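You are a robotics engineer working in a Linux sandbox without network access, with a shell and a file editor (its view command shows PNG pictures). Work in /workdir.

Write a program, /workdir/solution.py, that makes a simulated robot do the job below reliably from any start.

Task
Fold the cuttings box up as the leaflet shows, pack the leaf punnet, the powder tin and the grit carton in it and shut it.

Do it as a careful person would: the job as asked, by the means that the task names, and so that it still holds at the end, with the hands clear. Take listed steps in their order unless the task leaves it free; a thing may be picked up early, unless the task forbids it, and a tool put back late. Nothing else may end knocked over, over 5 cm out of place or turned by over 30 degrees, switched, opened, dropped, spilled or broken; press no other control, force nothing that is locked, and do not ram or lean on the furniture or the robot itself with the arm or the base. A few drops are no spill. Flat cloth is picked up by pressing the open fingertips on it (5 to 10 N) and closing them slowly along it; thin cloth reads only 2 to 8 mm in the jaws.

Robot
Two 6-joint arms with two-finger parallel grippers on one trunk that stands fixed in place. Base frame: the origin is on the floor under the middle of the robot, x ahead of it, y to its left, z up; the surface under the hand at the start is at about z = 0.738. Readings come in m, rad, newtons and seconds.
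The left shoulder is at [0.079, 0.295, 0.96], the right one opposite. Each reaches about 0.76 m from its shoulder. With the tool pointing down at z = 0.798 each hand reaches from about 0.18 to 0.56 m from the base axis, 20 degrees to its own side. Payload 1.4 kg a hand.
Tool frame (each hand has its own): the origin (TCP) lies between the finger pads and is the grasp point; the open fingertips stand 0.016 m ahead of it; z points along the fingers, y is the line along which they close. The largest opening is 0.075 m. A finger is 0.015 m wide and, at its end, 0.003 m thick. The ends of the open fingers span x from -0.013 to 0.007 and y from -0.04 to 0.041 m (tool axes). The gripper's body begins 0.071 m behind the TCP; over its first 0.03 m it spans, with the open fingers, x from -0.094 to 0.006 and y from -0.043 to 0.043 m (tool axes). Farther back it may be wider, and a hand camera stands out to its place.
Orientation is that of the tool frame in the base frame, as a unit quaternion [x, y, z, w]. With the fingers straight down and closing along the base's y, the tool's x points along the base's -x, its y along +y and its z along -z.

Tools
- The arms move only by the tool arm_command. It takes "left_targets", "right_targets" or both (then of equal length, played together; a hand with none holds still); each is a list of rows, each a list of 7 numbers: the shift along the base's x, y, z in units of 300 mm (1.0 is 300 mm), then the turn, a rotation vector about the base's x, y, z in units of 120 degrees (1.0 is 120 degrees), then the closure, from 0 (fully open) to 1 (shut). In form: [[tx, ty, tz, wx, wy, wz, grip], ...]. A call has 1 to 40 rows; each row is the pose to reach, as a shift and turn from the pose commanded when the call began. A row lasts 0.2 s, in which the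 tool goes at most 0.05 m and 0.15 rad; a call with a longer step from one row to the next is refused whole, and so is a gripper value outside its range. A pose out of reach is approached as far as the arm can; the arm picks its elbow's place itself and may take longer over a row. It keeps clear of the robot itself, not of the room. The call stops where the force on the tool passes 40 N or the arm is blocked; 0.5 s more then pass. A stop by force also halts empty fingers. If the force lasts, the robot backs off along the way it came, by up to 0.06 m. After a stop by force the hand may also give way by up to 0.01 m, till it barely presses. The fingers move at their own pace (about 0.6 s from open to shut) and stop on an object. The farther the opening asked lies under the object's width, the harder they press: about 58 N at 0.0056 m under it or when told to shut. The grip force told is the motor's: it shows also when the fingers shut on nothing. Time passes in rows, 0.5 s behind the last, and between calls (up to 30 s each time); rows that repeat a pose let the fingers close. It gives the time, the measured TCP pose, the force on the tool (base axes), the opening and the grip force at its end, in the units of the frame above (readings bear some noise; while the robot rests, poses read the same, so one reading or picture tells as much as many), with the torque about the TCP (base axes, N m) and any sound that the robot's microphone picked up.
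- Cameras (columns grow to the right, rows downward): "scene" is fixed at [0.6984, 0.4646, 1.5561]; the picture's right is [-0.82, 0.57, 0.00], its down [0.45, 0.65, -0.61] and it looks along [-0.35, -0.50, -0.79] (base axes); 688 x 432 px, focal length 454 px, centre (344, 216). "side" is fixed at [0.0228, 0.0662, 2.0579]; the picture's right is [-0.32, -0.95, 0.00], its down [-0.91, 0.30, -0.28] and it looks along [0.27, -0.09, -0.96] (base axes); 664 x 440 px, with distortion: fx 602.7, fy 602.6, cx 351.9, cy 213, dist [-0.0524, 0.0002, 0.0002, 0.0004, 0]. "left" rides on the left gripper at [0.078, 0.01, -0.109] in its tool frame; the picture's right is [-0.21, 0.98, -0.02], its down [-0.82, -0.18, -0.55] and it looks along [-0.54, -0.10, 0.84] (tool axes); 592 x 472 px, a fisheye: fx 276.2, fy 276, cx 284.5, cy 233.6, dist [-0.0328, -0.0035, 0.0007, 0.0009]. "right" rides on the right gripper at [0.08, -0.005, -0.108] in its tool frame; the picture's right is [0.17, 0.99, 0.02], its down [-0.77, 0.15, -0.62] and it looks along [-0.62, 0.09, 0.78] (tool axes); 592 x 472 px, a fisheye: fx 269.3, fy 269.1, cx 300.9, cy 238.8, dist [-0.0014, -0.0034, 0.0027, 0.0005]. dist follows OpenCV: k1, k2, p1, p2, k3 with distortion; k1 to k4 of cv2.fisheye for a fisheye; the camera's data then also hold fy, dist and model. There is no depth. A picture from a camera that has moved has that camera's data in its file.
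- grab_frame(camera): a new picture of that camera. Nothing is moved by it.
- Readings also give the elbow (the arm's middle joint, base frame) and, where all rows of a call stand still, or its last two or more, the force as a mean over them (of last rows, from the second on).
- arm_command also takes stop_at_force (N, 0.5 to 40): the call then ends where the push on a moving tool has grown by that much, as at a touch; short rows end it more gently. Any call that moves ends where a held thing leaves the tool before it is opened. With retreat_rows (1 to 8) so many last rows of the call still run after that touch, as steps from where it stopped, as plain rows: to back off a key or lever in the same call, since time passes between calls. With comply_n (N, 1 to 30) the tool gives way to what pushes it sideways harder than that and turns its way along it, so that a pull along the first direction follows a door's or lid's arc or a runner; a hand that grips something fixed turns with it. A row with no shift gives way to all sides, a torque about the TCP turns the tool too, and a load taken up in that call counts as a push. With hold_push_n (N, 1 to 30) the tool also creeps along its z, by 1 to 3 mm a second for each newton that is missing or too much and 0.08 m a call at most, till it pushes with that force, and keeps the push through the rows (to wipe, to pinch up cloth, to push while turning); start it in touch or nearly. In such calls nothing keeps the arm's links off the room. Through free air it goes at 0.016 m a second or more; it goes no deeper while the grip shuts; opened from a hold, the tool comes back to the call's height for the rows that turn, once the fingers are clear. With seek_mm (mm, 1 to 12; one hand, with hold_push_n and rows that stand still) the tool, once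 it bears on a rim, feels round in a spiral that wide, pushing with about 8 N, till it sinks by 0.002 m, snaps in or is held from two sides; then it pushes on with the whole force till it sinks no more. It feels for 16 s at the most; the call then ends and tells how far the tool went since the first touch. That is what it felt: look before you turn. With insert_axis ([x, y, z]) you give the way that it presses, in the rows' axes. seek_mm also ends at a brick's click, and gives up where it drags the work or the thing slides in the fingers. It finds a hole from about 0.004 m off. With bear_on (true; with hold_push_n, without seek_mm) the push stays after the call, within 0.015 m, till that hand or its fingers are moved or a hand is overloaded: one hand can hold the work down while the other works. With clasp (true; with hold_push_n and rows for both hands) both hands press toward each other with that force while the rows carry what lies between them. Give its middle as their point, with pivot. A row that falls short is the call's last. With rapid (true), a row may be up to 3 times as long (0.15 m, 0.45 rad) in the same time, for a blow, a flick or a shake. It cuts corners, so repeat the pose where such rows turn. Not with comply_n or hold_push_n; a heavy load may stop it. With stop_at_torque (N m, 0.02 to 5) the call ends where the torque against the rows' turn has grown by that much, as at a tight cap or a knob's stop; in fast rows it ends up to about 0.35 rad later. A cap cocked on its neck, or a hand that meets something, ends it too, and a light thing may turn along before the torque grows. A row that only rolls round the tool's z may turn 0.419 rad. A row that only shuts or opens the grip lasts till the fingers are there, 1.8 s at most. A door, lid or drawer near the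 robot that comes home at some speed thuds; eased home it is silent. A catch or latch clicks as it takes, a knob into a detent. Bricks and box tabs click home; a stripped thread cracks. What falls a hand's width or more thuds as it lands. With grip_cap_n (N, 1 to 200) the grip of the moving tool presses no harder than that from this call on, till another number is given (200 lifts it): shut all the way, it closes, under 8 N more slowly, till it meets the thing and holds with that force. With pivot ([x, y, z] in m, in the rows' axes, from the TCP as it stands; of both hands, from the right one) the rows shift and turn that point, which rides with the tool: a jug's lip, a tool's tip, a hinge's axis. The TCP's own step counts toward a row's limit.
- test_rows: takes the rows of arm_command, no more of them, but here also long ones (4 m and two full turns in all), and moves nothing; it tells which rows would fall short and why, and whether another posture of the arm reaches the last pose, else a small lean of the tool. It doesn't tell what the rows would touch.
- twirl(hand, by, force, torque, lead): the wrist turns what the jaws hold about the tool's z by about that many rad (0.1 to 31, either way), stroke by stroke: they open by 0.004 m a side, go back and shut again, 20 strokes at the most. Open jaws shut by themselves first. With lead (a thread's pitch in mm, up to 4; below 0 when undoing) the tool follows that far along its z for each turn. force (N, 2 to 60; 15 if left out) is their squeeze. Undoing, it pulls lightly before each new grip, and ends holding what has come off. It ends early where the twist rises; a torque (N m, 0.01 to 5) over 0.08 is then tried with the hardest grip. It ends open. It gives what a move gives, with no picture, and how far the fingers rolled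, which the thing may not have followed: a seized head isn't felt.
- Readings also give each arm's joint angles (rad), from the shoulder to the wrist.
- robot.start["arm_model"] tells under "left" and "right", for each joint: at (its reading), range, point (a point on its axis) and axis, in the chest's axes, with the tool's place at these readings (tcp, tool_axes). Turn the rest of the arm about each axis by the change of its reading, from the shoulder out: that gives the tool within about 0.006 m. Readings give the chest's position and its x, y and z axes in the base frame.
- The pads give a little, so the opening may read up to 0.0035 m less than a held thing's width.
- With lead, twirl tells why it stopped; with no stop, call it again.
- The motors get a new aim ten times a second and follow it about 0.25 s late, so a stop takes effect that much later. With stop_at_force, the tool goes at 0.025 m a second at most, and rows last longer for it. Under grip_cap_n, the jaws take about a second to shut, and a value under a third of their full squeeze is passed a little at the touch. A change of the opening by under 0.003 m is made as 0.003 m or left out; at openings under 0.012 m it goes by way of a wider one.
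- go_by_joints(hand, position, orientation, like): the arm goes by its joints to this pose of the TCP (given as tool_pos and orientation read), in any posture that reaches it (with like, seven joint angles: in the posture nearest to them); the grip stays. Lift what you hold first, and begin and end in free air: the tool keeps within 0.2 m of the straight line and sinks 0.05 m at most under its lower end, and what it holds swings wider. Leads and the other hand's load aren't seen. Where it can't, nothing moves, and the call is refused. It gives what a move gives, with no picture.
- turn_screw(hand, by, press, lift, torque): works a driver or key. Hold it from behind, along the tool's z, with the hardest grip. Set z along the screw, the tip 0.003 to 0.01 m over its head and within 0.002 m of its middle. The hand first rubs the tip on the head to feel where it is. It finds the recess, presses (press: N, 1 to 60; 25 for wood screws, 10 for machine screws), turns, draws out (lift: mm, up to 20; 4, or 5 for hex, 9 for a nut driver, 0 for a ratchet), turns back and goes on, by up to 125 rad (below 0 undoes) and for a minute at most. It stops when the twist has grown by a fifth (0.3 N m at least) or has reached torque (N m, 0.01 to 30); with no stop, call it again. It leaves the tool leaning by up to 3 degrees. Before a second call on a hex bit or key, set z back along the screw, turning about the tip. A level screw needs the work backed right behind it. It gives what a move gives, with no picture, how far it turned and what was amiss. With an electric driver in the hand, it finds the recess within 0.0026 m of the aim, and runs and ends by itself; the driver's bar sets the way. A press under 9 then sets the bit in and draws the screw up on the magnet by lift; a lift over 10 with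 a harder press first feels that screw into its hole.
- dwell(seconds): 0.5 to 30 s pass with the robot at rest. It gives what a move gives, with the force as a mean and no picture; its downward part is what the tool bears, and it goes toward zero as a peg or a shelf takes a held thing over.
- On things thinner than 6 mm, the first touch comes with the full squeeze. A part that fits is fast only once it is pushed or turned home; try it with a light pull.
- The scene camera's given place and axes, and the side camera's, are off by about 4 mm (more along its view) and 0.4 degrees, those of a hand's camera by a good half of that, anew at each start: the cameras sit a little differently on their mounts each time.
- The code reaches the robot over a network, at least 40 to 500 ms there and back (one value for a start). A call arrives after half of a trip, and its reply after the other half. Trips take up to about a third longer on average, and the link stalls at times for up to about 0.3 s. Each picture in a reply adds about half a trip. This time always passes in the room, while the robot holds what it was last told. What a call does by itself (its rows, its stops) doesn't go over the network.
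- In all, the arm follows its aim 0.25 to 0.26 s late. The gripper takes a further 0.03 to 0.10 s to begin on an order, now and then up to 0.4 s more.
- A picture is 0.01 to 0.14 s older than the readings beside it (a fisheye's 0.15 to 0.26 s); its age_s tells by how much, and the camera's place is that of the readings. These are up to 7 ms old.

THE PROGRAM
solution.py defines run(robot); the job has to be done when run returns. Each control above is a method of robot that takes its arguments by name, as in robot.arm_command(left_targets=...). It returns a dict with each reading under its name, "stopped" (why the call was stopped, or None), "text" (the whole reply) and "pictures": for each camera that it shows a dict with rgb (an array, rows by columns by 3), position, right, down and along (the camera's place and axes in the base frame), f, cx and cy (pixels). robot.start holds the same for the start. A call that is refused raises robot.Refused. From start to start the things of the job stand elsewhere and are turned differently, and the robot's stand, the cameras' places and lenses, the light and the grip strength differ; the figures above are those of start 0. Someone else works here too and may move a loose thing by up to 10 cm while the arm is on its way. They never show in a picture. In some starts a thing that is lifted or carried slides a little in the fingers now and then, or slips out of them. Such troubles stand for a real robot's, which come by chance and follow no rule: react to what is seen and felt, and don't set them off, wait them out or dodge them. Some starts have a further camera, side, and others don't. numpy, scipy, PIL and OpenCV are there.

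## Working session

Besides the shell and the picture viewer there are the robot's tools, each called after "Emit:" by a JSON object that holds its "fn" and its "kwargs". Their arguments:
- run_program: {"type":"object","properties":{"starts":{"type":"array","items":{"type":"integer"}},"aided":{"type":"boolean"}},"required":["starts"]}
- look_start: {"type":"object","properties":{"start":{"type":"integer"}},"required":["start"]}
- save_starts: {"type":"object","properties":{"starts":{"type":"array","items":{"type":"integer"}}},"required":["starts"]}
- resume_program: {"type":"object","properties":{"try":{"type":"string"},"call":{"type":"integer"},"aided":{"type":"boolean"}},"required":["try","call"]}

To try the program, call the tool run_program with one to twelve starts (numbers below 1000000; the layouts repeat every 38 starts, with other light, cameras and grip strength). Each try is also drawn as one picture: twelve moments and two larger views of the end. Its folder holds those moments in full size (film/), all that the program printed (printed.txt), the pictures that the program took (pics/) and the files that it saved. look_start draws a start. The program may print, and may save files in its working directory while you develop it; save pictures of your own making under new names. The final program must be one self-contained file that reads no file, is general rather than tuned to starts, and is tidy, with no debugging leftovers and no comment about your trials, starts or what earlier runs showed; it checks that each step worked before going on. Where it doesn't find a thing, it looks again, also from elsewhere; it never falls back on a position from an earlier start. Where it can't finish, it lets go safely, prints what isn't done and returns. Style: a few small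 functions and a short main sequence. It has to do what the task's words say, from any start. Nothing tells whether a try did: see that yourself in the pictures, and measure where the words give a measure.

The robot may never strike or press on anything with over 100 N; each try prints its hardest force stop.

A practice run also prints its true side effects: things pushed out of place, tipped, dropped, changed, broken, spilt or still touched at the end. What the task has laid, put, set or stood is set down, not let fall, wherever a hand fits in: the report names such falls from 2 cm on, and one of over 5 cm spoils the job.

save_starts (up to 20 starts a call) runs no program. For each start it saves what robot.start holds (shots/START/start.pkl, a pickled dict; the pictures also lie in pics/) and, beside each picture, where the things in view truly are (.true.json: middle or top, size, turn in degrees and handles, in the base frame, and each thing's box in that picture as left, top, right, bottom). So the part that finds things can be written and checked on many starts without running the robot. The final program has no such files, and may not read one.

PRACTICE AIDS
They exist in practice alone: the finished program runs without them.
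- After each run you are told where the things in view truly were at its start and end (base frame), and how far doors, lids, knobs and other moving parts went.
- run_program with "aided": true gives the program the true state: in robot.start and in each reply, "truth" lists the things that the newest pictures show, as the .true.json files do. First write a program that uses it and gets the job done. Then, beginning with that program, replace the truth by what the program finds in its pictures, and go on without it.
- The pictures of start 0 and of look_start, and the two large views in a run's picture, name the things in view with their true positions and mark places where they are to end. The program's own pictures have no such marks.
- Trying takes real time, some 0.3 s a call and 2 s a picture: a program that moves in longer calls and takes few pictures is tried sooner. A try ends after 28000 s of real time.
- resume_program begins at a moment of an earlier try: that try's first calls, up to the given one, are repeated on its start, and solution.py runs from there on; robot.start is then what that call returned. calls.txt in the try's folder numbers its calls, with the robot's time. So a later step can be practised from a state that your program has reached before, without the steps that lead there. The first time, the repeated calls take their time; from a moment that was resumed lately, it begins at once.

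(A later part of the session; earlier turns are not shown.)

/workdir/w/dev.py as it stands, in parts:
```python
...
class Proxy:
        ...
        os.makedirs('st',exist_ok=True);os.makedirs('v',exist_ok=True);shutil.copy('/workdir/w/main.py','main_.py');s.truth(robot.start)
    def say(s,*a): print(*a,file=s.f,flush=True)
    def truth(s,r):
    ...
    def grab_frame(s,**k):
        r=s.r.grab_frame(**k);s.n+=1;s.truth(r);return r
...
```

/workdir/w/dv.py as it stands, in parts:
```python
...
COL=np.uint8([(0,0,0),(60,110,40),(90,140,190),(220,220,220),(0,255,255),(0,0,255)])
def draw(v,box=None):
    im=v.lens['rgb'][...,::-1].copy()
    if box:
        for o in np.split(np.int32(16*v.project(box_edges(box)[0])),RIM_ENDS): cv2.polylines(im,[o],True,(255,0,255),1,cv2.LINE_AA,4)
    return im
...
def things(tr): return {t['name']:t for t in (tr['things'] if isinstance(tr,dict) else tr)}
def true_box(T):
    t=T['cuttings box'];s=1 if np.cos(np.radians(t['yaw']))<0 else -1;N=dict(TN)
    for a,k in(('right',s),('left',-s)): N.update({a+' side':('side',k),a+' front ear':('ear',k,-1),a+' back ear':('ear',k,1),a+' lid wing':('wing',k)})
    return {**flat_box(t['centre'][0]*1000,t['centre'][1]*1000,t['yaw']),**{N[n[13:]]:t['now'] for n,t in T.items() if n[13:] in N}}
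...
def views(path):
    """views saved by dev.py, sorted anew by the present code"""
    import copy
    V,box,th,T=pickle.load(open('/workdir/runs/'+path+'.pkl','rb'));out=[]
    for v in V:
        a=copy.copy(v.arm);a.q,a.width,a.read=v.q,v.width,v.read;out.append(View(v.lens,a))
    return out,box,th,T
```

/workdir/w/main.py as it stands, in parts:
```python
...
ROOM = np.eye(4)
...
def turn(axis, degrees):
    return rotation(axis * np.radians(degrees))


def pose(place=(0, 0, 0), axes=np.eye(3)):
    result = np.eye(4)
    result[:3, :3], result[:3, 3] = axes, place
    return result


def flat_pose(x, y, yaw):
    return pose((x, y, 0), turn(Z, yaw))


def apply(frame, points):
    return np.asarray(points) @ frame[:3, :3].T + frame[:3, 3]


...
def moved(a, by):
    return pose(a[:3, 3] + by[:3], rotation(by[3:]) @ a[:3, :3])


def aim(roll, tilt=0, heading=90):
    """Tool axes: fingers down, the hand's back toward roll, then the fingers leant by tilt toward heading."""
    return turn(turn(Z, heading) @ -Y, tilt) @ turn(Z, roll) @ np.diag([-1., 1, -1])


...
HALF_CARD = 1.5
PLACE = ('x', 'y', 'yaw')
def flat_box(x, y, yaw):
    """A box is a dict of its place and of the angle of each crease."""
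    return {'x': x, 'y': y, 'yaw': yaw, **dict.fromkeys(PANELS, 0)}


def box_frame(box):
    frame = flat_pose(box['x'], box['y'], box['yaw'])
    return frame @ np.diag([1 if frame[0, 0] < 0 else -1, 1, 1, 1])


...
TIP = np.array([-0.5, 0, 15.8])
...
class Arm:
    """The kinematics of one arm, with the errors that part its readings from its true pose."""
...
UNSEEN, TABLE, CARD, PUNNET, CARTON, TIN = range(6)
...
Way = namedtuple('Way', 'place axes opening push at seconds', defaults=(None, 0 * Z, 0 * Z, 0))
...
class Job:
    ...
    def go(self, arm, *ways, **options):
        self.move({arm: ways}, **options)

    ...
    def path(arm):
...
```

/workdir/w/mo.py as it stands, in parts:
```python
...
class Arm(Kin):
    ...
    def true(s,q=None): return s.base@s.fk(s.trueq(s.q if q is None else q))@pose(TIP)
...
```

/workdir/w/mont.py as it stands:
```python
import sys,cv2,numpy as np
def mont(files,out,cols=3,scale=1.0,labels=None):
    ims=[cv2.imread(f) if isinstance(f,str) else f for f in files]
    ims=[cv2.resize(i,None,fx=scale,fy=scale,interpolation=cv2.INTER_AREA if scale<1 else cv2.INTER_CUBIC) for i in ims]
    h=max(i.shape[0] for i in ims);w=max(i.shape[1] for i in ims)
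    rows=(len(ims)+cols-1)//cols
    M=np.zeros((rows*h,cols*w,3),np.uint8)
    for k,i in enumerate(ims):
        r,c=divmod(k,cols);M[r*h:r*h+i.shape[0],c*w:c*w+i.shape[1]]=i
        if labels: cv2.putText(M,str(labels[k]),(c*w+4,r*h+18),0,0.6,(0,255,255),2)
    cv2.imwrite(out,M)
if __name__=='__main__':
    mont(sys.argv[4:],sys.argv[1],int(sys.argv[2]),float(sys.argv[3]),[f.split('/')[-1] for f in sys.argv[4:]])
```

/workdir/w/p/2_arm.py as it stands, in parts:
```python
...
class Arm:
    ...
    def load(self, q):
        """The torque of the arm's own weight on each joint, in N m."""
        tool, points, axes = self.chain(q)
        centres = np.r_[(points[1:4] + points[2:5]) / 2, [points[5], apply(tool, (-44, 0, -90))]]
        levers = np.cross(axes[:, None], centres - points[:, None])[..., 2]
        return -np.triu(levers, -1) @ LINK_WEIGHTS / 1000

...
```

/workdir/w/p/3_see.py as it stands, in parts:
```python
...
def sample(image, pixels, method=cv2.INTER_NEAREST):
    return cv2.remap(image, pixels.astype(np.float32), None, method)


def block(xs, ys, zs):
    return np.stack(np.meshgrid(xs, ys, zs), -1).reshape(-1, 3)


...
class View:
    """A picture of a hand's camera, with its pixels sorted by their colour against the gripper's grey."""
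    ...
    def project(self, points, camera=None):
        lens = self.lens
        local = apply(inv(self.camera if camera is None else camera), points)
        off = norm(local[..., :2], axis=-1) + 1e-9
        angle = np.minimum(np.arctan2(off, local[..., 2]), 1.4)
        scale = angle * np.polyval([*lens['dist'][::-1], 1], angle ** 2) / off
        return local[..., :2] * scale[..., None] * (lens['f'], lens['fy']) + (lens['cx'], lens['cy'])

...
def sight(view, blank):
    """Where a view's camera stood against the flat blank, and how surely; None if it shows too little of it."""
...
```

```bash
cd /workdir; grep -n "def nip" -A28 w/job.py w/mo.py | cut -c1-220 | head -50
```

```text
w/job.py:10:def nip(b,h,H,u,L,R0,f=15,P=26,d=5,k=.2,A=.2,steps=((14,0,4),(24,2,2))):
w/job.py-11-    a=np.cross(u,Z);sg=np.sign(R0[:,1]@u);p=H-d*u+1.5*Z;w=L+d+5
w/job.py-12-    W=lambda z,g,w,push=0,t=0,cmd=None,k=0:Way(p+z*Z+turn(a,g)@u*w*k,turn(a,g)@R0,-push*Z-A*max(push-4,0)*u,w if cmd is None else cmd,(0,-sg*w*(.5-k),0),t)
w/job.py-13-    b.go(h,W(70,-3,w),W(12,-3,w))
w/job.py-14-    b.go(h,W(0,-3,w),W(0,-3,w,2,.4,k=k),W(0,-3,w,P,k=k),W(0,-3,w-5,P,1,0,k=k),speed=30,tag='shut',grip_cap_n=f)
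w/job.py-15-    w=L+d
w/job.py-16-    for g,t,T in steps: b.go(h,W(0,g,w,P,t,0),W(0,g,w,P,T,0),spin=20,tag='nip%d'%g)
w/job.py-17-    b.go(h,W(0,15,w,P,0,0),W(0,15,w,3,.4,w+8),W(0,15,w+8),W(30,15,w+8),W(70,0,w+8),tag='free')
w/job.py-18-def swing(b,h,H,u,L,R0,w=48,t=10,top=172,T=0,M=160,g0=15,hard=1.4):
w/job.py-19-    a=np.cross(u,Z);sg=np.sign(R0[:,1]@u);e=L*u-1.5*Z;n=turn(a,-t)@-u
w/job.py-20-    W=lambda p,push=(0,0,0),s=0,w=w:Way(p,turn(a,-t)@R0,push,w,(6*np.sign(-R0[2,0].round(2)),w/2*sg,0),s)
w/job.py-21-    up=lambda g,f=0,out=0,z=0:W(H+turn(a,g)@e-11*turn(a,-t)@Z+out*u+z*Z,f*M/L*turn(a,-20)@n)
w/job.py-22-    def on(g,f,s=0): Q=turn(a,g);return W(H+Q@(e-11*u),Q@Z*f*M/(L-11),s)
w/job.py-23-    b.go(h,up(g0,0,12,70),up(g0,0,12,10))
w/job.py-24-    b.go(h,up(g0,0,10),up(g0,0,-3),speed=30,tag='edge')
w/job.py-25-    b.go(h,up(g0+3,.6),up(35,1.2),speed=30,tag='up35')
w/job.py-26-    b.go(h,up(55,1.05),up(90-t,1.05),speed=40,tag='up80')
w/job.py-27-    b.go(h,*[on(g,1.1) for g in range(100,top-10,20)],on(top,hard,.4),on(top,hard,T),speed=40,tag='over')
w/job.py-28-    b.go(h,on(top*.85,.5),on(top*.68,.1),on(top*.53,0),W(H+turn(a,top*.5)@e+15*Z+8*u),speed=50,tag='free')
w/job.py-29-def ear(b,h,sx,sy,top=143,T=6):
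w/job.py-30-    H=np.array([81.5*sx,66*sy,0]);R=aim(0,0,180-90*sx*sy)
w/job.py-31-    def on(g,w,z=30,out=0,t=0,lag=0): Q=turn(Z,g*sx*sy);return Way(H+Q@(out*sx,46*sy,z),turn(Z,(g+lag)*sx*sy)@R,w=w,t=t)
w/job.py-32-    b.go(h,on(0,54,70,6,lag=10+10*sx),on(0,54,30,6,lag=10+10*sx))
w/job.py-33-    b.go(h,on(8+8*sx,0,out=2,lag=2+2*sx),tag='pinch',grip_cap_n=20)
w/job.py-34-    for g in(45,90): b.go(h,on(g-22,0),on(g,0),tag='ear%d'%g)
w/job.py-35-    b.go(h,on(108,0),on(125,0),on(top,0),on(top,0,t=T),tag='ear')
w/job.py-36-    b.go(h,on(120,0),on(95,0),on(86,0),on(86,16),on(86,16,70),tag='free')
w/job.py-37-def drag(b,x,y,yaw=0):
w/job.py-38-    F,K=b.F,b.K;G=inv(b.B)@pose((x,y*b.s,b.B[2,3]),turn(Z,yaw+90+90*b.s))
```

```bash
cd /workdir; cat > w/xn.py <<'E'
from dv import *
def tips(job,arm):
    P=job.robot;v=View(P.grab_frame(camera=arm.name)['pictures'][arm.name],arm);t=true_box(P.T);b=flat_box(t['x'],t['y'],job.box['yaw']);s=sight(v,b)
    if not s: return 'nosight'
    T=inv(box_frame(b))@flat_pose(*map(b.get,PLACE))@s.camera@inv(v.mount@moved(ROOM,arm.errors[3]))
    p=sorted((apply(T,TIP+k*arm.width/2*Y) for k in(-1,1)),key=lambda p:abs(p[0]))
    return f'in{p[0][[0,2]].round(1)} out{p[1][[0,2]].round(1)} lean{np.degrees(T[1,2]):.0f}'
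def xnip(job,s,d=4,extra=12,r0=-3,share=.2,cap=12,P=24,A=.2,rocks=(7,14),see=True,y=-20,tc=1):
    arm=job.fore;R=job.robot;t=true_box(R.T);job.box.update(x=t['x'],y=t['y']);out=s*X;length=51;axes=aim(90);crease=np.array([81.5*s,y,1.5])
    axis,finger,spot=np.cross(out,Z),np.sign(axes[:,1]@out),crease-d*out+HALF_CARD*Z
    def way(angle,span,opening,force=0,height=0,share=0,seconds=0):
        rock=turn(axis,angle)
        return Way(spot+height*Z+rock@out*span*share,rock@axes,opening,-force*Z-A*max(force-4,0)*out,finger*span*(share-.5)*Y,seconds)
    span=length+d;wide=span+extra;L=[]
    def note(k): L.append(f'{k}: w{arm.width:.1f} a{true_box(R.T)["side",s]:.0f} '+(tips(job,arm) if see else ''))
    job.go(arm,way(r0,wide,wide,height=40),way(r0,wide,wide,height=12),way(r0,wide,wide,height=10,seconds=.6))
    job.go(arm,way(r0,wide,wide),way(r0,wide,wide,2,share=share,seconds=.4),way(r0,wide,wide,P,share=share),speed=30)
    if see: note('land')
    job.go(arm,way(r0,span,0,P,share=share,seconds=tc),speed=30,grip_cap_n=cap);note('shut')
    for angle in rocks:
        if arm.width<length-8: break
        job.go(arm,way(angle,span,0,P,seconds=1.2),way(angle,span,0,P,seconds=.4));note(angle)
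    job.go(arm,way(5,span,span+8,3,seconds=.4),way(5,span+8,None),way(5,span+8,None,height=30))
    R.say('X',s,*L,sep='\nX  ' if see else ' | ')
E
cat > solution.py <<'E'
import sys;sys.path.insert(0,'/workdir/w')
import dev
from xn import *
def ex(job):
    xnip(job,1);xnip(job,1,r0=-6,share=.35);xnip(job,-1);xnip(job,-1,r0=-6,share=.35)
def run(robot): dev.run(robot,99,99,'063_start8/st/67',ex)
E
```

```text
(no output)
```

Emit:
{"fn": "resume_program", "kwargs": {"try": "063_start8", "call": 67, "aided": true}}

```text
start 8: the program ran to its end; ended at 142 s after 10 calls; force stops 0; side effects: none; picture: runs/064_start8/film.png
truly, at the start (base frame, m): cuttings box middle [0.362, 0.004, 0.738], turned 9.0 degrees; leaf punnet middle [0.302, 0.389, 0.747], turned -18.0 degrees; cuttings box inside top [0.362, 0.005, 0.739], turned 9.0 degrees; powder tin middle [0.399, -0.397, 0.747], turned -16.0 degrees; grit carton middle [0.509, 0.319, 0.746], turned 33.0 degrees; cuttings box left front ear middle [0.271, -0.107, 0.738], turned to -0.0 degrees (shut 90.0, open 0.0); cuttings box left side middle [0.256, -0.013, 0.738], turned to -0.0 degrees (shut 90.0, open 0.0); cuttings box front wall middle [0.377, -0.09, 0.738], turned to -0.0 degrees (shut 90.0, open 0.0); cuttings box lid middle [0.333, 0.186, 0.738], turned to 0.0 degrees (shut 90.0, open 0.0); cuttings box wall top middle [0.381, -0.118, 0.738], turned to -0.0 degrees (shut 90.0, open 0.0); cuttings box left lid wing middle [0.238, 0.174, 0.738], turned to 0.0 degrees (shut 90.0, open 0.0); cuttings box back wall middle [0.347, 0.097, 0.738], turned to -0.0 degrees (shut 90.0, open 0.0); cuttings box left back ear middle [0.241, 0.08, 0.738], turned to 0.0 degrees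 (shut 90.0, open 0.0); cuttings box inner wall middle [0.386, -0.146, 0.738], turned to -0.0 degrees (shut 90.0, open 0.0); cuttings box lid flap middle [0.32, 0.27, 0.738], turned to 0.0 degrees (shut 90.0, open 0.0); cuttings box right lid wing middle [0.427, 0.204, 0.738], turned to 0.0 degrees (shut 90.0, open 0.0)
truly, at the end (base frame, m): cuttings box middle [0.376, -0.038, 0.738], turned 2.0 degrees; leaf punnet middle [0.302, 0.389, 0.747], turned -18.0 degrees; cuttings box inside top [0.376, -0.037, 0.739], turned 2.0 degrees; powder tin middle [0.399, -0.397, 0.747], turned -16.0 degrees; grit carton middle [0.509, 0.319, 0.746], turned 33.0 degrees; cuttings box left side middle [0.269, -0.042, 0.739], turned to 3.3 degrees (shut 90.0, open 0.0); cuttings box left front ear middle [0.273, -0.137, 0.739], turned to 0.0 degrees (shut 90.0, open 0.0); cuttings box left back ear middle [0.266, 0.052, 0.739], turned to 0.0 degrees (shut 90.0, open 0.0); cuttings box front wall middle [0.38, -0.133, 0.738], turned to 0.0 degrees (shut 90.0, open 0.0); cuttings box lid flap middle [0.366, 0.231, 0.738], turned to 0.0 degrees (shut 90.0, open 0.0); cuttings box wall top middle [0.381, -0.162, 0.738], turned to 0.0 degrees (shut 90.0, open 0.0); cuttings box back wall middle [0.373, 0.056, 0.738], turned to 0.0 degrees (shut 90.0, open 0.0); cuttings box inner wall middle [0.382, -0.19, 0.738], turned to 0.0 degrees (shut 90.0, open 0.0); cuttings box lid middle [0.369, 0.146, 0.738], turned to -0.0 degrees (shut 90.0, open 0.0); cuttings box left lid wing middle [0.273, 0.145, 0.738], turned to 0.1 degrees (shut 90.0, open 0.0); cuttings box right lid wing middle [0.465, 0.152, 0.738], turned to 0.0 degrees (shut 90.0, open 0.0)
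truly, parts that move: cuttings box left front ear turns from 90 (shut) to 0 (open) degrees: -0 at the start, -0 to -0 on the way, 0 at the end; cuttings box left side turns from 90 (shut) to 0 (open) degrees: -0 at the start, -0 to 18.3 on the way, 3.3 at the end; cuttings box front wall turns from 90 (shut) to 0 (open) degrees: -0 at the start, -0 to -0 on the way, 0 at the end; cuttings box lid turns from 90 (shut) to 0 (open) degrees: 0 at the start, 0 to 0 on the way, -0 at the end; cuttings box wall top turns from 90 (shut) to 0 (open) degrees: -0 at the start, -0 to -0 on the way, 0 at the end; cuttings box left lid wing turns from 90 (shut) to 0 (open) degrees: 0 at the start, 0 to 0.1 on the way, 0.1 at the end; cuttings box back wall turns from 90 (shut) to 0 (open) degrees: -0 at the start, -0 to -0 on the way, 0 at the end; cuttings box left back ear turns from 90 (shut) to 0 (open) degrees: 0 at the start, 0 to 0 on the way, 0 at the end
crash
```

```bash
cd /workdir; grep "^X\|END" runs/064_start8/log.txt
```

```text
END CRASH Traceback (most recent call last):
```

```bash
cd /workdir; tail -n 6 runs/064_start8/log.txt | cut -c1-200; ./lg 064_start8 | head -7
```

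```text
    ~~~~^^^^^^^
  File "/workdir/w/xn.py", line 24, in xnip
    R.say('X',s,*L,sep='\nX  ' if see else ' | ')
    ~~~~~^^^^^^^^^^^^^^^^^^^^^^^^^^^^^^^^^^^^^^^^
TypeError: Proxy.say() got an unexpected keyword argument 'sep'

68 xnip:16 F[111 -20 11] off[0 -2 -1] w67.2 | x=379 y=-38 yaw=2
69 xnip:17 F[111 -20 1] off[2 -1 -3] w67.1
71 xnip:19 F[105 -20 2] off[3 -2 -3] w52.8 | x=377
73 xnip:22 F[105 -20 6] off[2 -1 -3] w52.4 | side+=11
75 xnip:22 F[104 -20 10] off[1 -2 -4] w51.9 | side+=18
77 xnip:23 F[109 -20 36] w63.0 | side+=3
END CRASH Traceback (most recent call last):
```

```bash
cd /workdir; sed -i 's/def say(s,\*a): print(\*a,/def say(s,*a,**k): print(*a,**k,/' w/dev.py; cat > solution.py <<'E'
import sys;sys.path.insert(0,'/workdir/w')
import dev
from xn import *
def ex(job):
    for s in(1,-1): xnip(job,s,rocks=(8,));xnip(job,s,r0=-6,share=.35,rocks=(8,));xnip(job,s,extra=5,rocks=(8,))
def run(robot): dev.run(robot,99,99,'063_start8/st/67',ex)
E
```

```text
(no output)
```

Emit:
{"fn": "resume_program", "kwargs": {"try": "063_start8", "call": 67, "aided": true}}

```text
start 8: the program ran to its end; ended at 214 s after 46 calls; force stops 0; side effects: none; picture: runs/065_start8/film.png
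truly, at the start (base frame, m): cuttings box middle [0.362, 0.004, 0.738], turned 9.0 degrees; leaf punnet middle [0.302, 0.389, 0.747], turned -18.0 degrees; cuttings box inside top [0.362, 0.005, 0.739], turned 9.0 degrees; powder tin middle [0.399, -0.397, 0.747], turned -16.0 degrees; grit carton middle [0.509, 0.319, 0.746], turned 33.0 degrees; cuttings box left front ear middle [0.271, -0.107, 0.738], turned to -0.0 degrees (shut 90.0, open 0.0); cuttings box left side middle [0.256, -0.013, 0.738], turned to -0.0 degrees (shut 90.0, open 0.0); cuttings box front wall middle [0.377, -0.09, 0.738], turned to -0.0 degrees (shut 90.0, open 0.0); cuttings box lid middle [0.333, 0.186, 0.738], turned to 0.0 degrees (shut 90.0, open 0.0); cuttings box wall top middle [0.381, -0.118, 0.738], turned to -0.0 degrees (shut 90.0, open 0.0); cuttings box left lid wing middle [0.238, 0.174, 0.738], turned to 0.0 degrees (shut 90.0, open 0.0); cuttings box back wall middle [0.347, 0.097, 0.738], turned to -0.0 degrees (shut 90.0, open 0.0); cuttings box left back ear middle [0.241, 0.08, 0.738], turned to 0.0 degrees (shut 90.0, open 0.0); cuttings box inner wall middle [0.386, -0.146, 0.738], turned to -0.0 degrees (shut 90.0, open 0.0); cuttings box lid flap middle [0.32, 0.27, 0.738], turned to 0.0 degrees (shut 90.0, open 0.0); cuttings box right lid wing middle [0.427, 0.204, 0.738], turned to 0.0 degrees (shut 90.0, open 0.0)
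truly, at the end (base frame, m): cuttings box middle [0.374, -0.041, 0.738], turned 2.0 degrees; leaf punnet middle [0.302, 0.389, 0.747], turned -18.0 degrees; cuttings box inside top [0.374, -0.039, 0.739], turned 2.0 degrees; powder tin middle [0.399, -0.397, 0.747], turned -16.0 degrees; grit carton middle [0.509, 0.319, 0.746], turned 33.0 degrees; cuttings box right side middle [0.481, -0.037, 0.738], turned to 0.1 degrees (shut 90.0, open 0.0); cuttings box right front ear middle [0.484, -0.132, 0.738], turned to 0.0 degrees (shut 90.0, open 0.0); cuttings box right back ear middle [0.478, 0.057, 0.738], turned to 0.2 degrees (shut 90.0, open 0.0); cuttings box front wall middle [0.377, -0.136, 0.738], turned to 0.0 degrees (shut 90.0, open 0.0); cuttings box lid flap middle [0.365, 0.228, 0.738], turned to 0.0 degrees (shut 90.0, open 0.0); cuttings box wall top middle [0.378, -0.164, 0.738], turned to 0.0 degrees (shut 90.0, open 0.0); cuttings box back wall middle [0.371, 0.054, 0.738], turned to 0.0 degrees (shut 90.0, open 0.0); cuttings box inner wall middle [0.379, -0.193, 0.738], turned to -0.0 degrees (shut 90.0, open 0.0); cuttings box lid middle [0.368, 0.143, 0.738], turned to -0.0 degrees (shut 90.0, open 0.0); cuttings box right lid wing middle [0.463, 0.15, 0.738], turned to 0.0 degrees (shut 90.0, open 0.0); cuttings box left lid wing middle [0.271, 0.143, 0.738], turned to 0.1 degrees (shut 90.0, open 0.0)
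truly, parts that move: cuttings box left front ear turns from 90 (shut) to 0 (open) degrees: -0 at the start, -0 to 0.1 on the way, 0.1 at the end; cuttings box left side turns from 90 (shut) to 0 (open) degrees: -0 at the start, -0 to 12.8 on the way, 0 at the end; cuttings box front wall turns from 90 (shut) to 0 (open) degrees: -0 at the start, -0 to 0.1 on the way, 0 at the end; cuttings box lid turns from 90 (shut) to 0 (open) degrees: 0 at the start, 0 to 0 on the way, -0 at the end; cuttings box wall top turns from 90 (shut) to 0 (open) degrees: -0 at the start, -0 to -0 on the way, 0 at the end; cuttings box left lid wing turns from 90 (shut) to 0 (open) degrees: 0 at the start, 0 to 0.1 on the way, 0.1 at the end; cuttings box back wall turns from 90 (shut) to 0 (open) degrees: -0 at the start, -0 to -0 on the way, 0 at the end; cuttings box left back ear turns from 90 (shut) to 0 (open) degrees: 0 at the start, 0 to 0.2 on the way, 0.2 at the end
The box is folded, packed and shut.
```

```bash
cd /workdir; grep "^X\|END" runs/065_start8/log.txt; ./lg 065_start8 | grep -v "^X" | grep "xnip:1[79]" | cut -c1-100
```

```text
X
X  1
X  land: w67.1 a0 in[78.3  2.5] out[145.3  -0.6] lean-0
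X  shut: w52.8 a0 in[78.9  2.1] out[131.6  -0.7] lean-1
X  8: w52.4 a12 in[78.9 -3.4] out[130.9   2.5] lean-1
X
X  1
X  land: w67.2 a0 in[78.5  4.6] out[145.4  -1.4] lean-0
X  shut: w43.4 a-0 in[88.4  2.2] out[131.7  -0.6] lean-1
X  8: w43.3 a13 in[87.8 -2.5] out[130.7   3.4] lean-1
X
X  1
X  land: w59.1 a0 in[79.4  2.1] out[138.5  -0.8] lean-1
X  shut: w52.4 a0 in[79.3  2.3] out[131.6  -0.5] lean-1
X  8: w51.9 a12 in[79.5 -3.3] out[131.1   2.6] lean-1
X
X  -1
X  land: w66.6 a0 in[-77.3   2. ] out[-143.8   -1. ] lean-0
X  shut: w54.2 a1 in[-78.   2.] out[-132.2   -0.1] lean0
X  8: w53.8 a12 in[-77.    0.6] out[-130.3    7.9] lean1
X
X  -1
X  land: w66.6 a0 in[-78.    4.3] out[-144.3   -1.4] lean1
X  shut: w40.5 a0 in[-91.6   0.9] out[-132.    -1.8] lean0
X
X  -1
X  land: w59.5 a0 in[-77.4   2. ] out[-136.9   -0.9] lean0
X  shut: w54.2 a0 in[-78.2   1.4] out[-132.3   -1.4] lean0
X  8: w53.8 a12 in[-77.2   0. ] out[-130.6    6.9] lean1
END The box is folded, packed and shut.
69 xnip:17 F[111 -20 1] off[2 -1 -3] w67.1
71 xnip:19 F[105 -20 2] off[3 -1 -3] w52.8 | x=377
77 xnip:17 F[111 -20 -1] off[3 -3 0] w67.2
79 xnip:19 F[105 -20 0] off[10 -3 -1] w43.4 | x=373 y=-39
85 xnip:17 F[107 -20 1] off[2 -1 -3] w59.1
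87 xnip:19 F[105 -20 2] off[3 -1 -3] w52.4 | x=377
93 xnip:17 F[-111 -20 1] off[6 4 -8] w66.6
95 xnip:19 F[-105 -20 2] off[3 4 -7] w54.2 | x=380 y=-40 yaw=3
101 xnip:17 F[-111 -20 -1] off[4 5 -3] w66.6
103 xnip:19 F[-105 -20 0] off[-4 5 -5] w40.5 | x=381
107 xnip:17 F[-107 -20 1] off[6 4 -8] w59.5
109 xnip:19 F[-105 -20 2] off[5 3 -8] w54.2 | x=377
```

```bash
cd /workdir; ./lg 063_start23 213 245 | grep -v "look:\|see_box" | cut -c1-130; echo; ./lg 063_start8 216 226 | cut -c1-130;  ./lg 063_start8 238 300 | grep -v "look:\|see_box" | cut -c1-170
```

```text
213 act:982 K[0 300 100] w54.9
214 hold_down:808 F[0 130 15] w0.0
215 hold_down:809 F[0 130 3] off[4 -4 -5] w0.0
216 swing:850 K[-106 203 16] w49.0
217 swing:851 K[-58 203 39] off[-4 0 2] w49.3 | wing-=78
218 swing:853 K[-22 203 15] off[2 1 -3] w49.0 | wing-=172
219 swing:855 K[-67 203 65] w49.0 | wing-=94
220 swing:857 K[-67 203 80] w49.0
221 swing:850 K[106 203 17] off[3 1 -1] w49.0
222 swing:851 K[59 203 40] off[18 1 -5] w49.3 | wing+=48
223 swing:853 K[23 203 16] off[12 1 -3] w49.0 | wing+=160
224 swing:855 K[68 203 66] w49.0 | wing+=85
225 swing:857 K[68 203 80] off[-1 1 3] w49.0
226 act:988 K[0 310 100] off[0 2 -1] w49.0
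227 swing:850 K[0 276 17] off[2 0 -1] w49.0
228 swing:851 K[0 235 38] off[2 4 2] w49.0 | flap=70
229 swing:853 K[0 203 31] off[2 -5 -2] w49.0 | flap=144
230 swing:855 K[0 251 62] w49.0 | flap=79
231 swing:857 K[0 251 80] off[0 1 3] w49.0
LOOK 237 1cpu err: top=95(84) flap=81(79) ear+-=85(90) wing+=83(85) ear--=85(90)
238 act:982 K[0 300 100] w0.0
239 hold_down:808 F[0 130 15] off[2 -2 0] w0.0
240 hold_down:809 F[0 130 3] off[6 -6 -6] w0.0
241 swing:850 K[106 203 17] off[-2 -1 0] w48.6 | wing+=74
242 swing:851 K[59 203 40] off[-16 0 5] w48.6 | wing+=108
243 swing:853 K[23 203 16] off[-5 8 -6] w48.6 | wing+=85
244 swing:855 K[68 203 66] off[2 -1 0] w48.6 | wing+=73
245 swing:857 K[68 203 80] off[0 0 2] w48.6

216 hold_down:809 F[0 130 3] off[4 -5 -8] w0.0
217 swing:850 K[-106 203 16] off[1 2 -1] w48.4
218 swing:851 K[-58 203 39] off[-7 0 2] w48.7 | wing-=73
219 swing:853 K[-22 203 15] off[2 2 -2] w48.4 | wing-=172
220 swing:855 K[-67 203 65] w48.4 | wing-=94
221 swing:857 K[-67 203 80] w48.4
222 swing:850 K[106 203 17] off[2 2 -1] w48.4
223 swing:851 K[59 203 40] off[13 1 -3] w48.9 | wing+=59
224 swing:853 K[23 203 16] off[-3 1 -2] w48.4 | y=-44 wing+=172
225 swing:855 K[68 203 66] off[2 2 -1] w48.4 | wing+=93
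226 swing:857 K[68 203 80] off[-2 0 1] w48.4
LOOK 238 1cpu err: top=85(82) inner=95(97) ear+-=85(90) ear--=85(90)
STEP 238 packing
239 pick:641 K[0 310 130] off[-1 2 0] w0.0 F[0 -210 130] w0.0
240 pick:642 K[5 364 130] off[0 2 0] w0.0 F[15 -276 130] w0.0
241 pick:643 K[64 435 100] w75.0
242 pick:644 K[64 435 70] off[1 2 -2] w75.0
THINGS 243 punnet [303. 390.] 70x51 err[3. 1.] -1deg;
244 pick:649 K[61 435 7] off[4 1 -1] w75.0
245 pick:651 K[61 435 7] off[3 0 -1] w49.1
246 put_in:1005 K[64 435 45] w49.1 |   punnet=[301 390  52]
247 put_in:1006 K[-36 2 78] off[3 2 -1] w49.1 |   punnet=[407 -45  84]
248 set_down:660 K[-36 2 31] off[1 -1 -3] w49.1 |   punnet=[407 -45  30]
249 set_down:661 K[-36 2 9] off[1 0 5] w49.0 |   punnet=[406 -44  14]
250 set_down:664 K[-36 2 59] w55.9
251 packed:1016 K[-36 2 80] off[2 3 -2] w55.9 F[15 -276 130] off[2 0 -1] w0.0
252 packed:1016 K[0 310 130] off[0 5 0] w55.9 F[0 -210 130] w0.0
253 packed:1018 F[0 -30 110] w74.5
THINGS 254 punnet [406. -43.] 64x50 err[-0.  1.] -1deg;
255 pick:641 K[0 310 130] off[1 3 0] w55.9 F[0 -30 110] w74.5
256 pick:642 K[5 364 130] w55.9 F[15 -276 130] w74.5
257 pick:643 K[-143 359 100] off[0 2 -1] w74.9
258 pick:644 K[-143 359 70] off[-1 2 1] w74.9
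THINGS 259 carton [511. 320.] 56x41 err[ 4. -0.] 0deg;
260 pick:649 K[-146 362 7] off[2 1 -2] w62.9
261 pick:651 K[-146 362 7] off[2 2 -3] w40.7 |   carton=[507 321  10]
262 put_in:1005 K[-144 364 45] off[-1 1 -3] w40.7 |   carton=[508 323  48]
263 put_in:1006 K[31 27 78] off[0 0 -2] w40.7 |   carton=[339 -18  82]
264 set_down:660 K[31 27 29] off[1 1 -3] w40.7 |   carton=[338 -17  32]
265 set_down:661 K[31 27 7] w40.7 |   carton=[338 -17  12]
266 set_down:664 K[31 27 57] off[0 0 2] w47.7
267 packed:1016 K[31 27 80] w47.7 F[15 -276 130] w74.5
268 packed:1016 K[0 310 130] off[1 3 0] w47.7 F[0 -210 130] w74.5
269 packed:1018 F[0 -30 110] off[0 2 0] w74.5
THINGS 270 punnet [406. -43.] 64x50 err[-0.  1.] -1deg;
271 packed:1018 F[0 40 110] w74.5
THINGS 272 punnet [406. -44.] 70x50 err[-0.  0.] -1deg;
273 pick:641 K[0 310 130] off[1 2 0] w47.7 F[0 40 110] w74.5
274 pick:642 K[5 364 130] off[1 2 0] w47.7 F[15 -276 130] w74.5
275 pick:643 K[-146 362 100] w74.8
276 pick:644 K[-146 362 70] w74.8
THINGS 277
278 survey:692 K[-146 362 120] w74.8 F[15 -276 130] off[-2 -1 0] w74.5
279 survey:694 K[38 195 200] w0.0 F[42 -105 200] w23.9
282 survey:694 K[-52 193 200] w0.0 F[-48 -107 200] w0.0
285 survey:694 K[-55 403 200] w0.0 F[-44 -317 200] off[-2 -1 0] w0.0
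288 survey:694 K[35 405 200] off[2 1 -1] w0.0 F[46 -315 200] off[2 0 -1] w0.0
THINGS 290 punnet [409. -42.] 70x48 err[3. 2.] -1deg; carton [339. -17.] 64x40 err[ 1. -0.] -1deg; er tin [ 401. -396.] 49x48 err[-2.  0.] 42deg;
291 pick:641 K[35 405 200] off[2 1 -1] w0.0 F[46 -315 200] off[2 0 -1] w0.0
292 pick:642 K[5 364 130] off[2 0 0] w0.0 F[15 -276 130] w0.0
293 pick:643 F[31 28 100] w75.0
294 pick:644 F[31 28 70] w75.0
THINGS 295 punnet [408. -39.] 56x50 err[2. 5.] -1deg; carton [341. -18.] 60x42 err[ 3. -1.] -1deg; er tin [ 400. -396.] 56x47 err[-3.  1.] -56deg;
296 pick:649 F[29 27 7] off[2 -1 -1] w64.0 | ear++=81
297 pick:651 F[29 27 7] off[2 0 -2] w40.6
298 put_in:1005 F[31 26 45] w40.6 |   carton=[339 -18  52]
299 put_in:1006 F[31 27 78] w40.6 | y=-60 yaw=6  punnet=[406 -56  14]  carton=[340 -17  84]
300 set_down:660 F[31 27 30] off[3 -1 -2] w40.6 | ear++=72  carton=[337 -19  36]
```

```bash
cd /workdir/w; cat > t6.py <<'E'
from dv import *
import sys
I=[]
for p in sys.argv[1:]:
    for v in views(p)[0]: I+=[np.r_[draw(v),COL[v.kinds]]]
cv2.imwrite('/tmp/a.png',cv2.resize(np.concatenate(I,1),None,fx=.75,fy=.75,interpolation=cv2.INTER_AREA))
E
python t6.py 063_start8/v/259 063_start8/v/270 063_start8/v/272
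```

```text
(no output)
```

View /tmp/a.png

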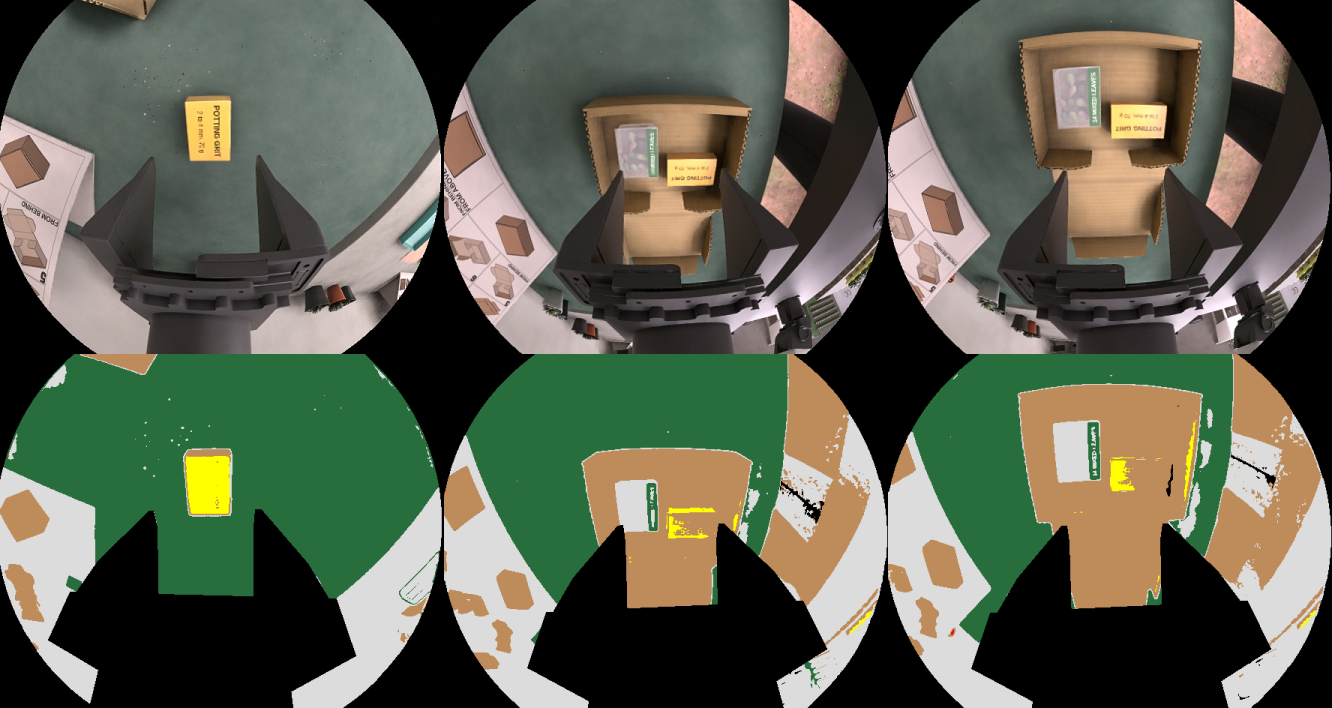

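```bash
cd /workdir/w; cat > t7.py <<'E'
from dv import *
import glob,json
def bal(v):
    rgb=cv2.GaussianBlur(v.lens['rgb'].astype(np.float32),(0,0),.8);g=sample(rgb,v.project(block([0],range(-22,23,2),range(-90,-70,2)),v.mount)[None])[0]+8
    return (rgb+8)/np.median(g/g[:,1:2],axis=0),np.median(g[:,1])
def stats(v,T,tag):
    rgb,g=bal(v);out=[]
    def px(P):
        p=v.project(P)[None];k=sample(v.kinds,p)[0];return sample(rgb,p)[0][np.isin(k,(CARD,CARTON))]
    c=[]
    if 'grit carton' in T:
        t=T['grit carton'];c=px(apply(pose((*1000*np.array(t['centre'][:2]),21),turn(Z,t['yaw'])),block(range(-18,19,2),range(-10,11,2),[0])))
    b=px(apply(box_frame(true_box(T)),block(range(-80,80,4),range(-60,240,4),[3])))
    f=lambda c,q:(np.percentile(np.log(c[:,1]/c[:,2]),q),np.percentile(c[:,1]-c[:,2],q),np.percentile(c[:,1],q),np.percentile(np.log(c[:,1]**2/c[:,2]/c[:,0]),q)) if len(c)>150 else (np.nan,)*4
    return (tag,g,*f(c,15),*f(b,90))
R=[]
for run in('063_start0','063_start8','063_start23'):
    for f in glob.glob(f'../runs/{run}/v/*.pkl'):
        n=int(f.split('/')[-1][:-4])
        if n<14 or 238<n<323:
            V,_,_,T=views(f[8:-4])
            if 'cuttings box' in T: R+=[stats(v,T,f'{run[9:]}{v.arm.name[0]}') for v in V]
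for t in sorted({r[0] for r in R}):
    A=np.array([r[1:] for r in R if r[0]==t],float);print(t,A[:,0].min().round(),A[:,0].max().round(),'carton min',np.nanmin(A[:,1:5],0),'med',np.nanmedian(A[:,1:5],0),'card max',np.nanmax(A[:,5:],0),'med',np.nanmedian(A[:,5:],0))
S=[]
for s in range(38):
    st=pickle.load(open(f'../shots/{s}/start.pkl','rb'));T={}
    for f in glob.glob(f'../shots/{s}/pics/*.true.json'): T.update(things(json.load(open(f))))
    S+=[stats(View(st['pictures'][n],Arm(st,n)),T,s) for n in('left','right')]
S=np.array(S,float);print(np.nanpercentile(S[:,1:],(0,5,25,50,75,95,100),axis=0))
E
python t7.py 2>&1 | tail -20
```

```text
/workdir/w/t7.py:24: RuntimeWarning: All-NaN slice encountered
  A=np.array([r[1:] for r in R if r[0]==t],float);print(t,A[:,0].min().round(),A[:,0].max().round(),'carton min',np.nanmin(A[:,1:5],0),'med',np.nanmedian(A[:,1:5],0),'card max',np.nanmax(A[:,5:],0),'med',np.nanmedian(A[:,5:],0))
0l 50.0 60.0 carton min [ 0.55 41.57 98.48  0.43] med [  1.22  85.37 118.82   0.96] card max [  1.09  58.4  152.06   0.8 ] med [  0.44  41.02 146.28   0.25]
0r 49.0 62.0 carton min [  0.64  72.18 125.91   0.45] med [  0.76  78.56 132.08   0.58] card max [  0.51  44.23 150.4    0.31] med [  0.36  42.49 143.75   0.24]
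23l 63.0 76.0 carton min [nan nan nan nan] med [nan nan nan nan] card max [  0.29  36.02 183.13   0.11] med [  0.29  33.15 164.94   0.1 ]
23r 53.0 73.0 carton min [  0.69  94.36 168.87   0.53] med [  0.75  98.63 182.04   0.56] card max [  0.26  38.06 192.47   0.09] med [  0.25  33.34 166.47   0.08]
8l 59.0 90.0 carton min [  0.51  73.23 151.5    0.42] med [  0.56  80.27 176.8    0.45] card max [  0.47  47.29 203.28   0.29] med [  0.36  44.12 186.88   0.21]
8r 45.0 76.0 carton min [  0.35  42.93 106.65   0.24] med [  0.52  68.23 164.29   0.37] card max [  0.58  49.32 195.38   0.35] med [  0.5   44.85 181.59   0.29]
[[ 49.17   0.39  29.55  72.59   0.25   0.16  20.84 125.15   0.  ]
 [ 52.33   0.55  36.36  74.38   0.4    0.19  25.7  138.12   0.05]
 [ 60.45   0.63  71.47 135.09   0.53   0.22  31.89 155.49   0.08]
 [ 69.92   0.74  94.04 157.45   0.65   0.25  37.06 169.23   0.11]
 [ 76.79   0.94 111.42 171.65   0.82   0.28  41.07 185.34   0.15]
 [ 84.81   1.23 133.89 212.47   1.08   0.34  45.7  224.17   0.21]
 [ 89.81   1.64 139.07 253.75   1.47   0.36  57.   247.49   0.23]]
```

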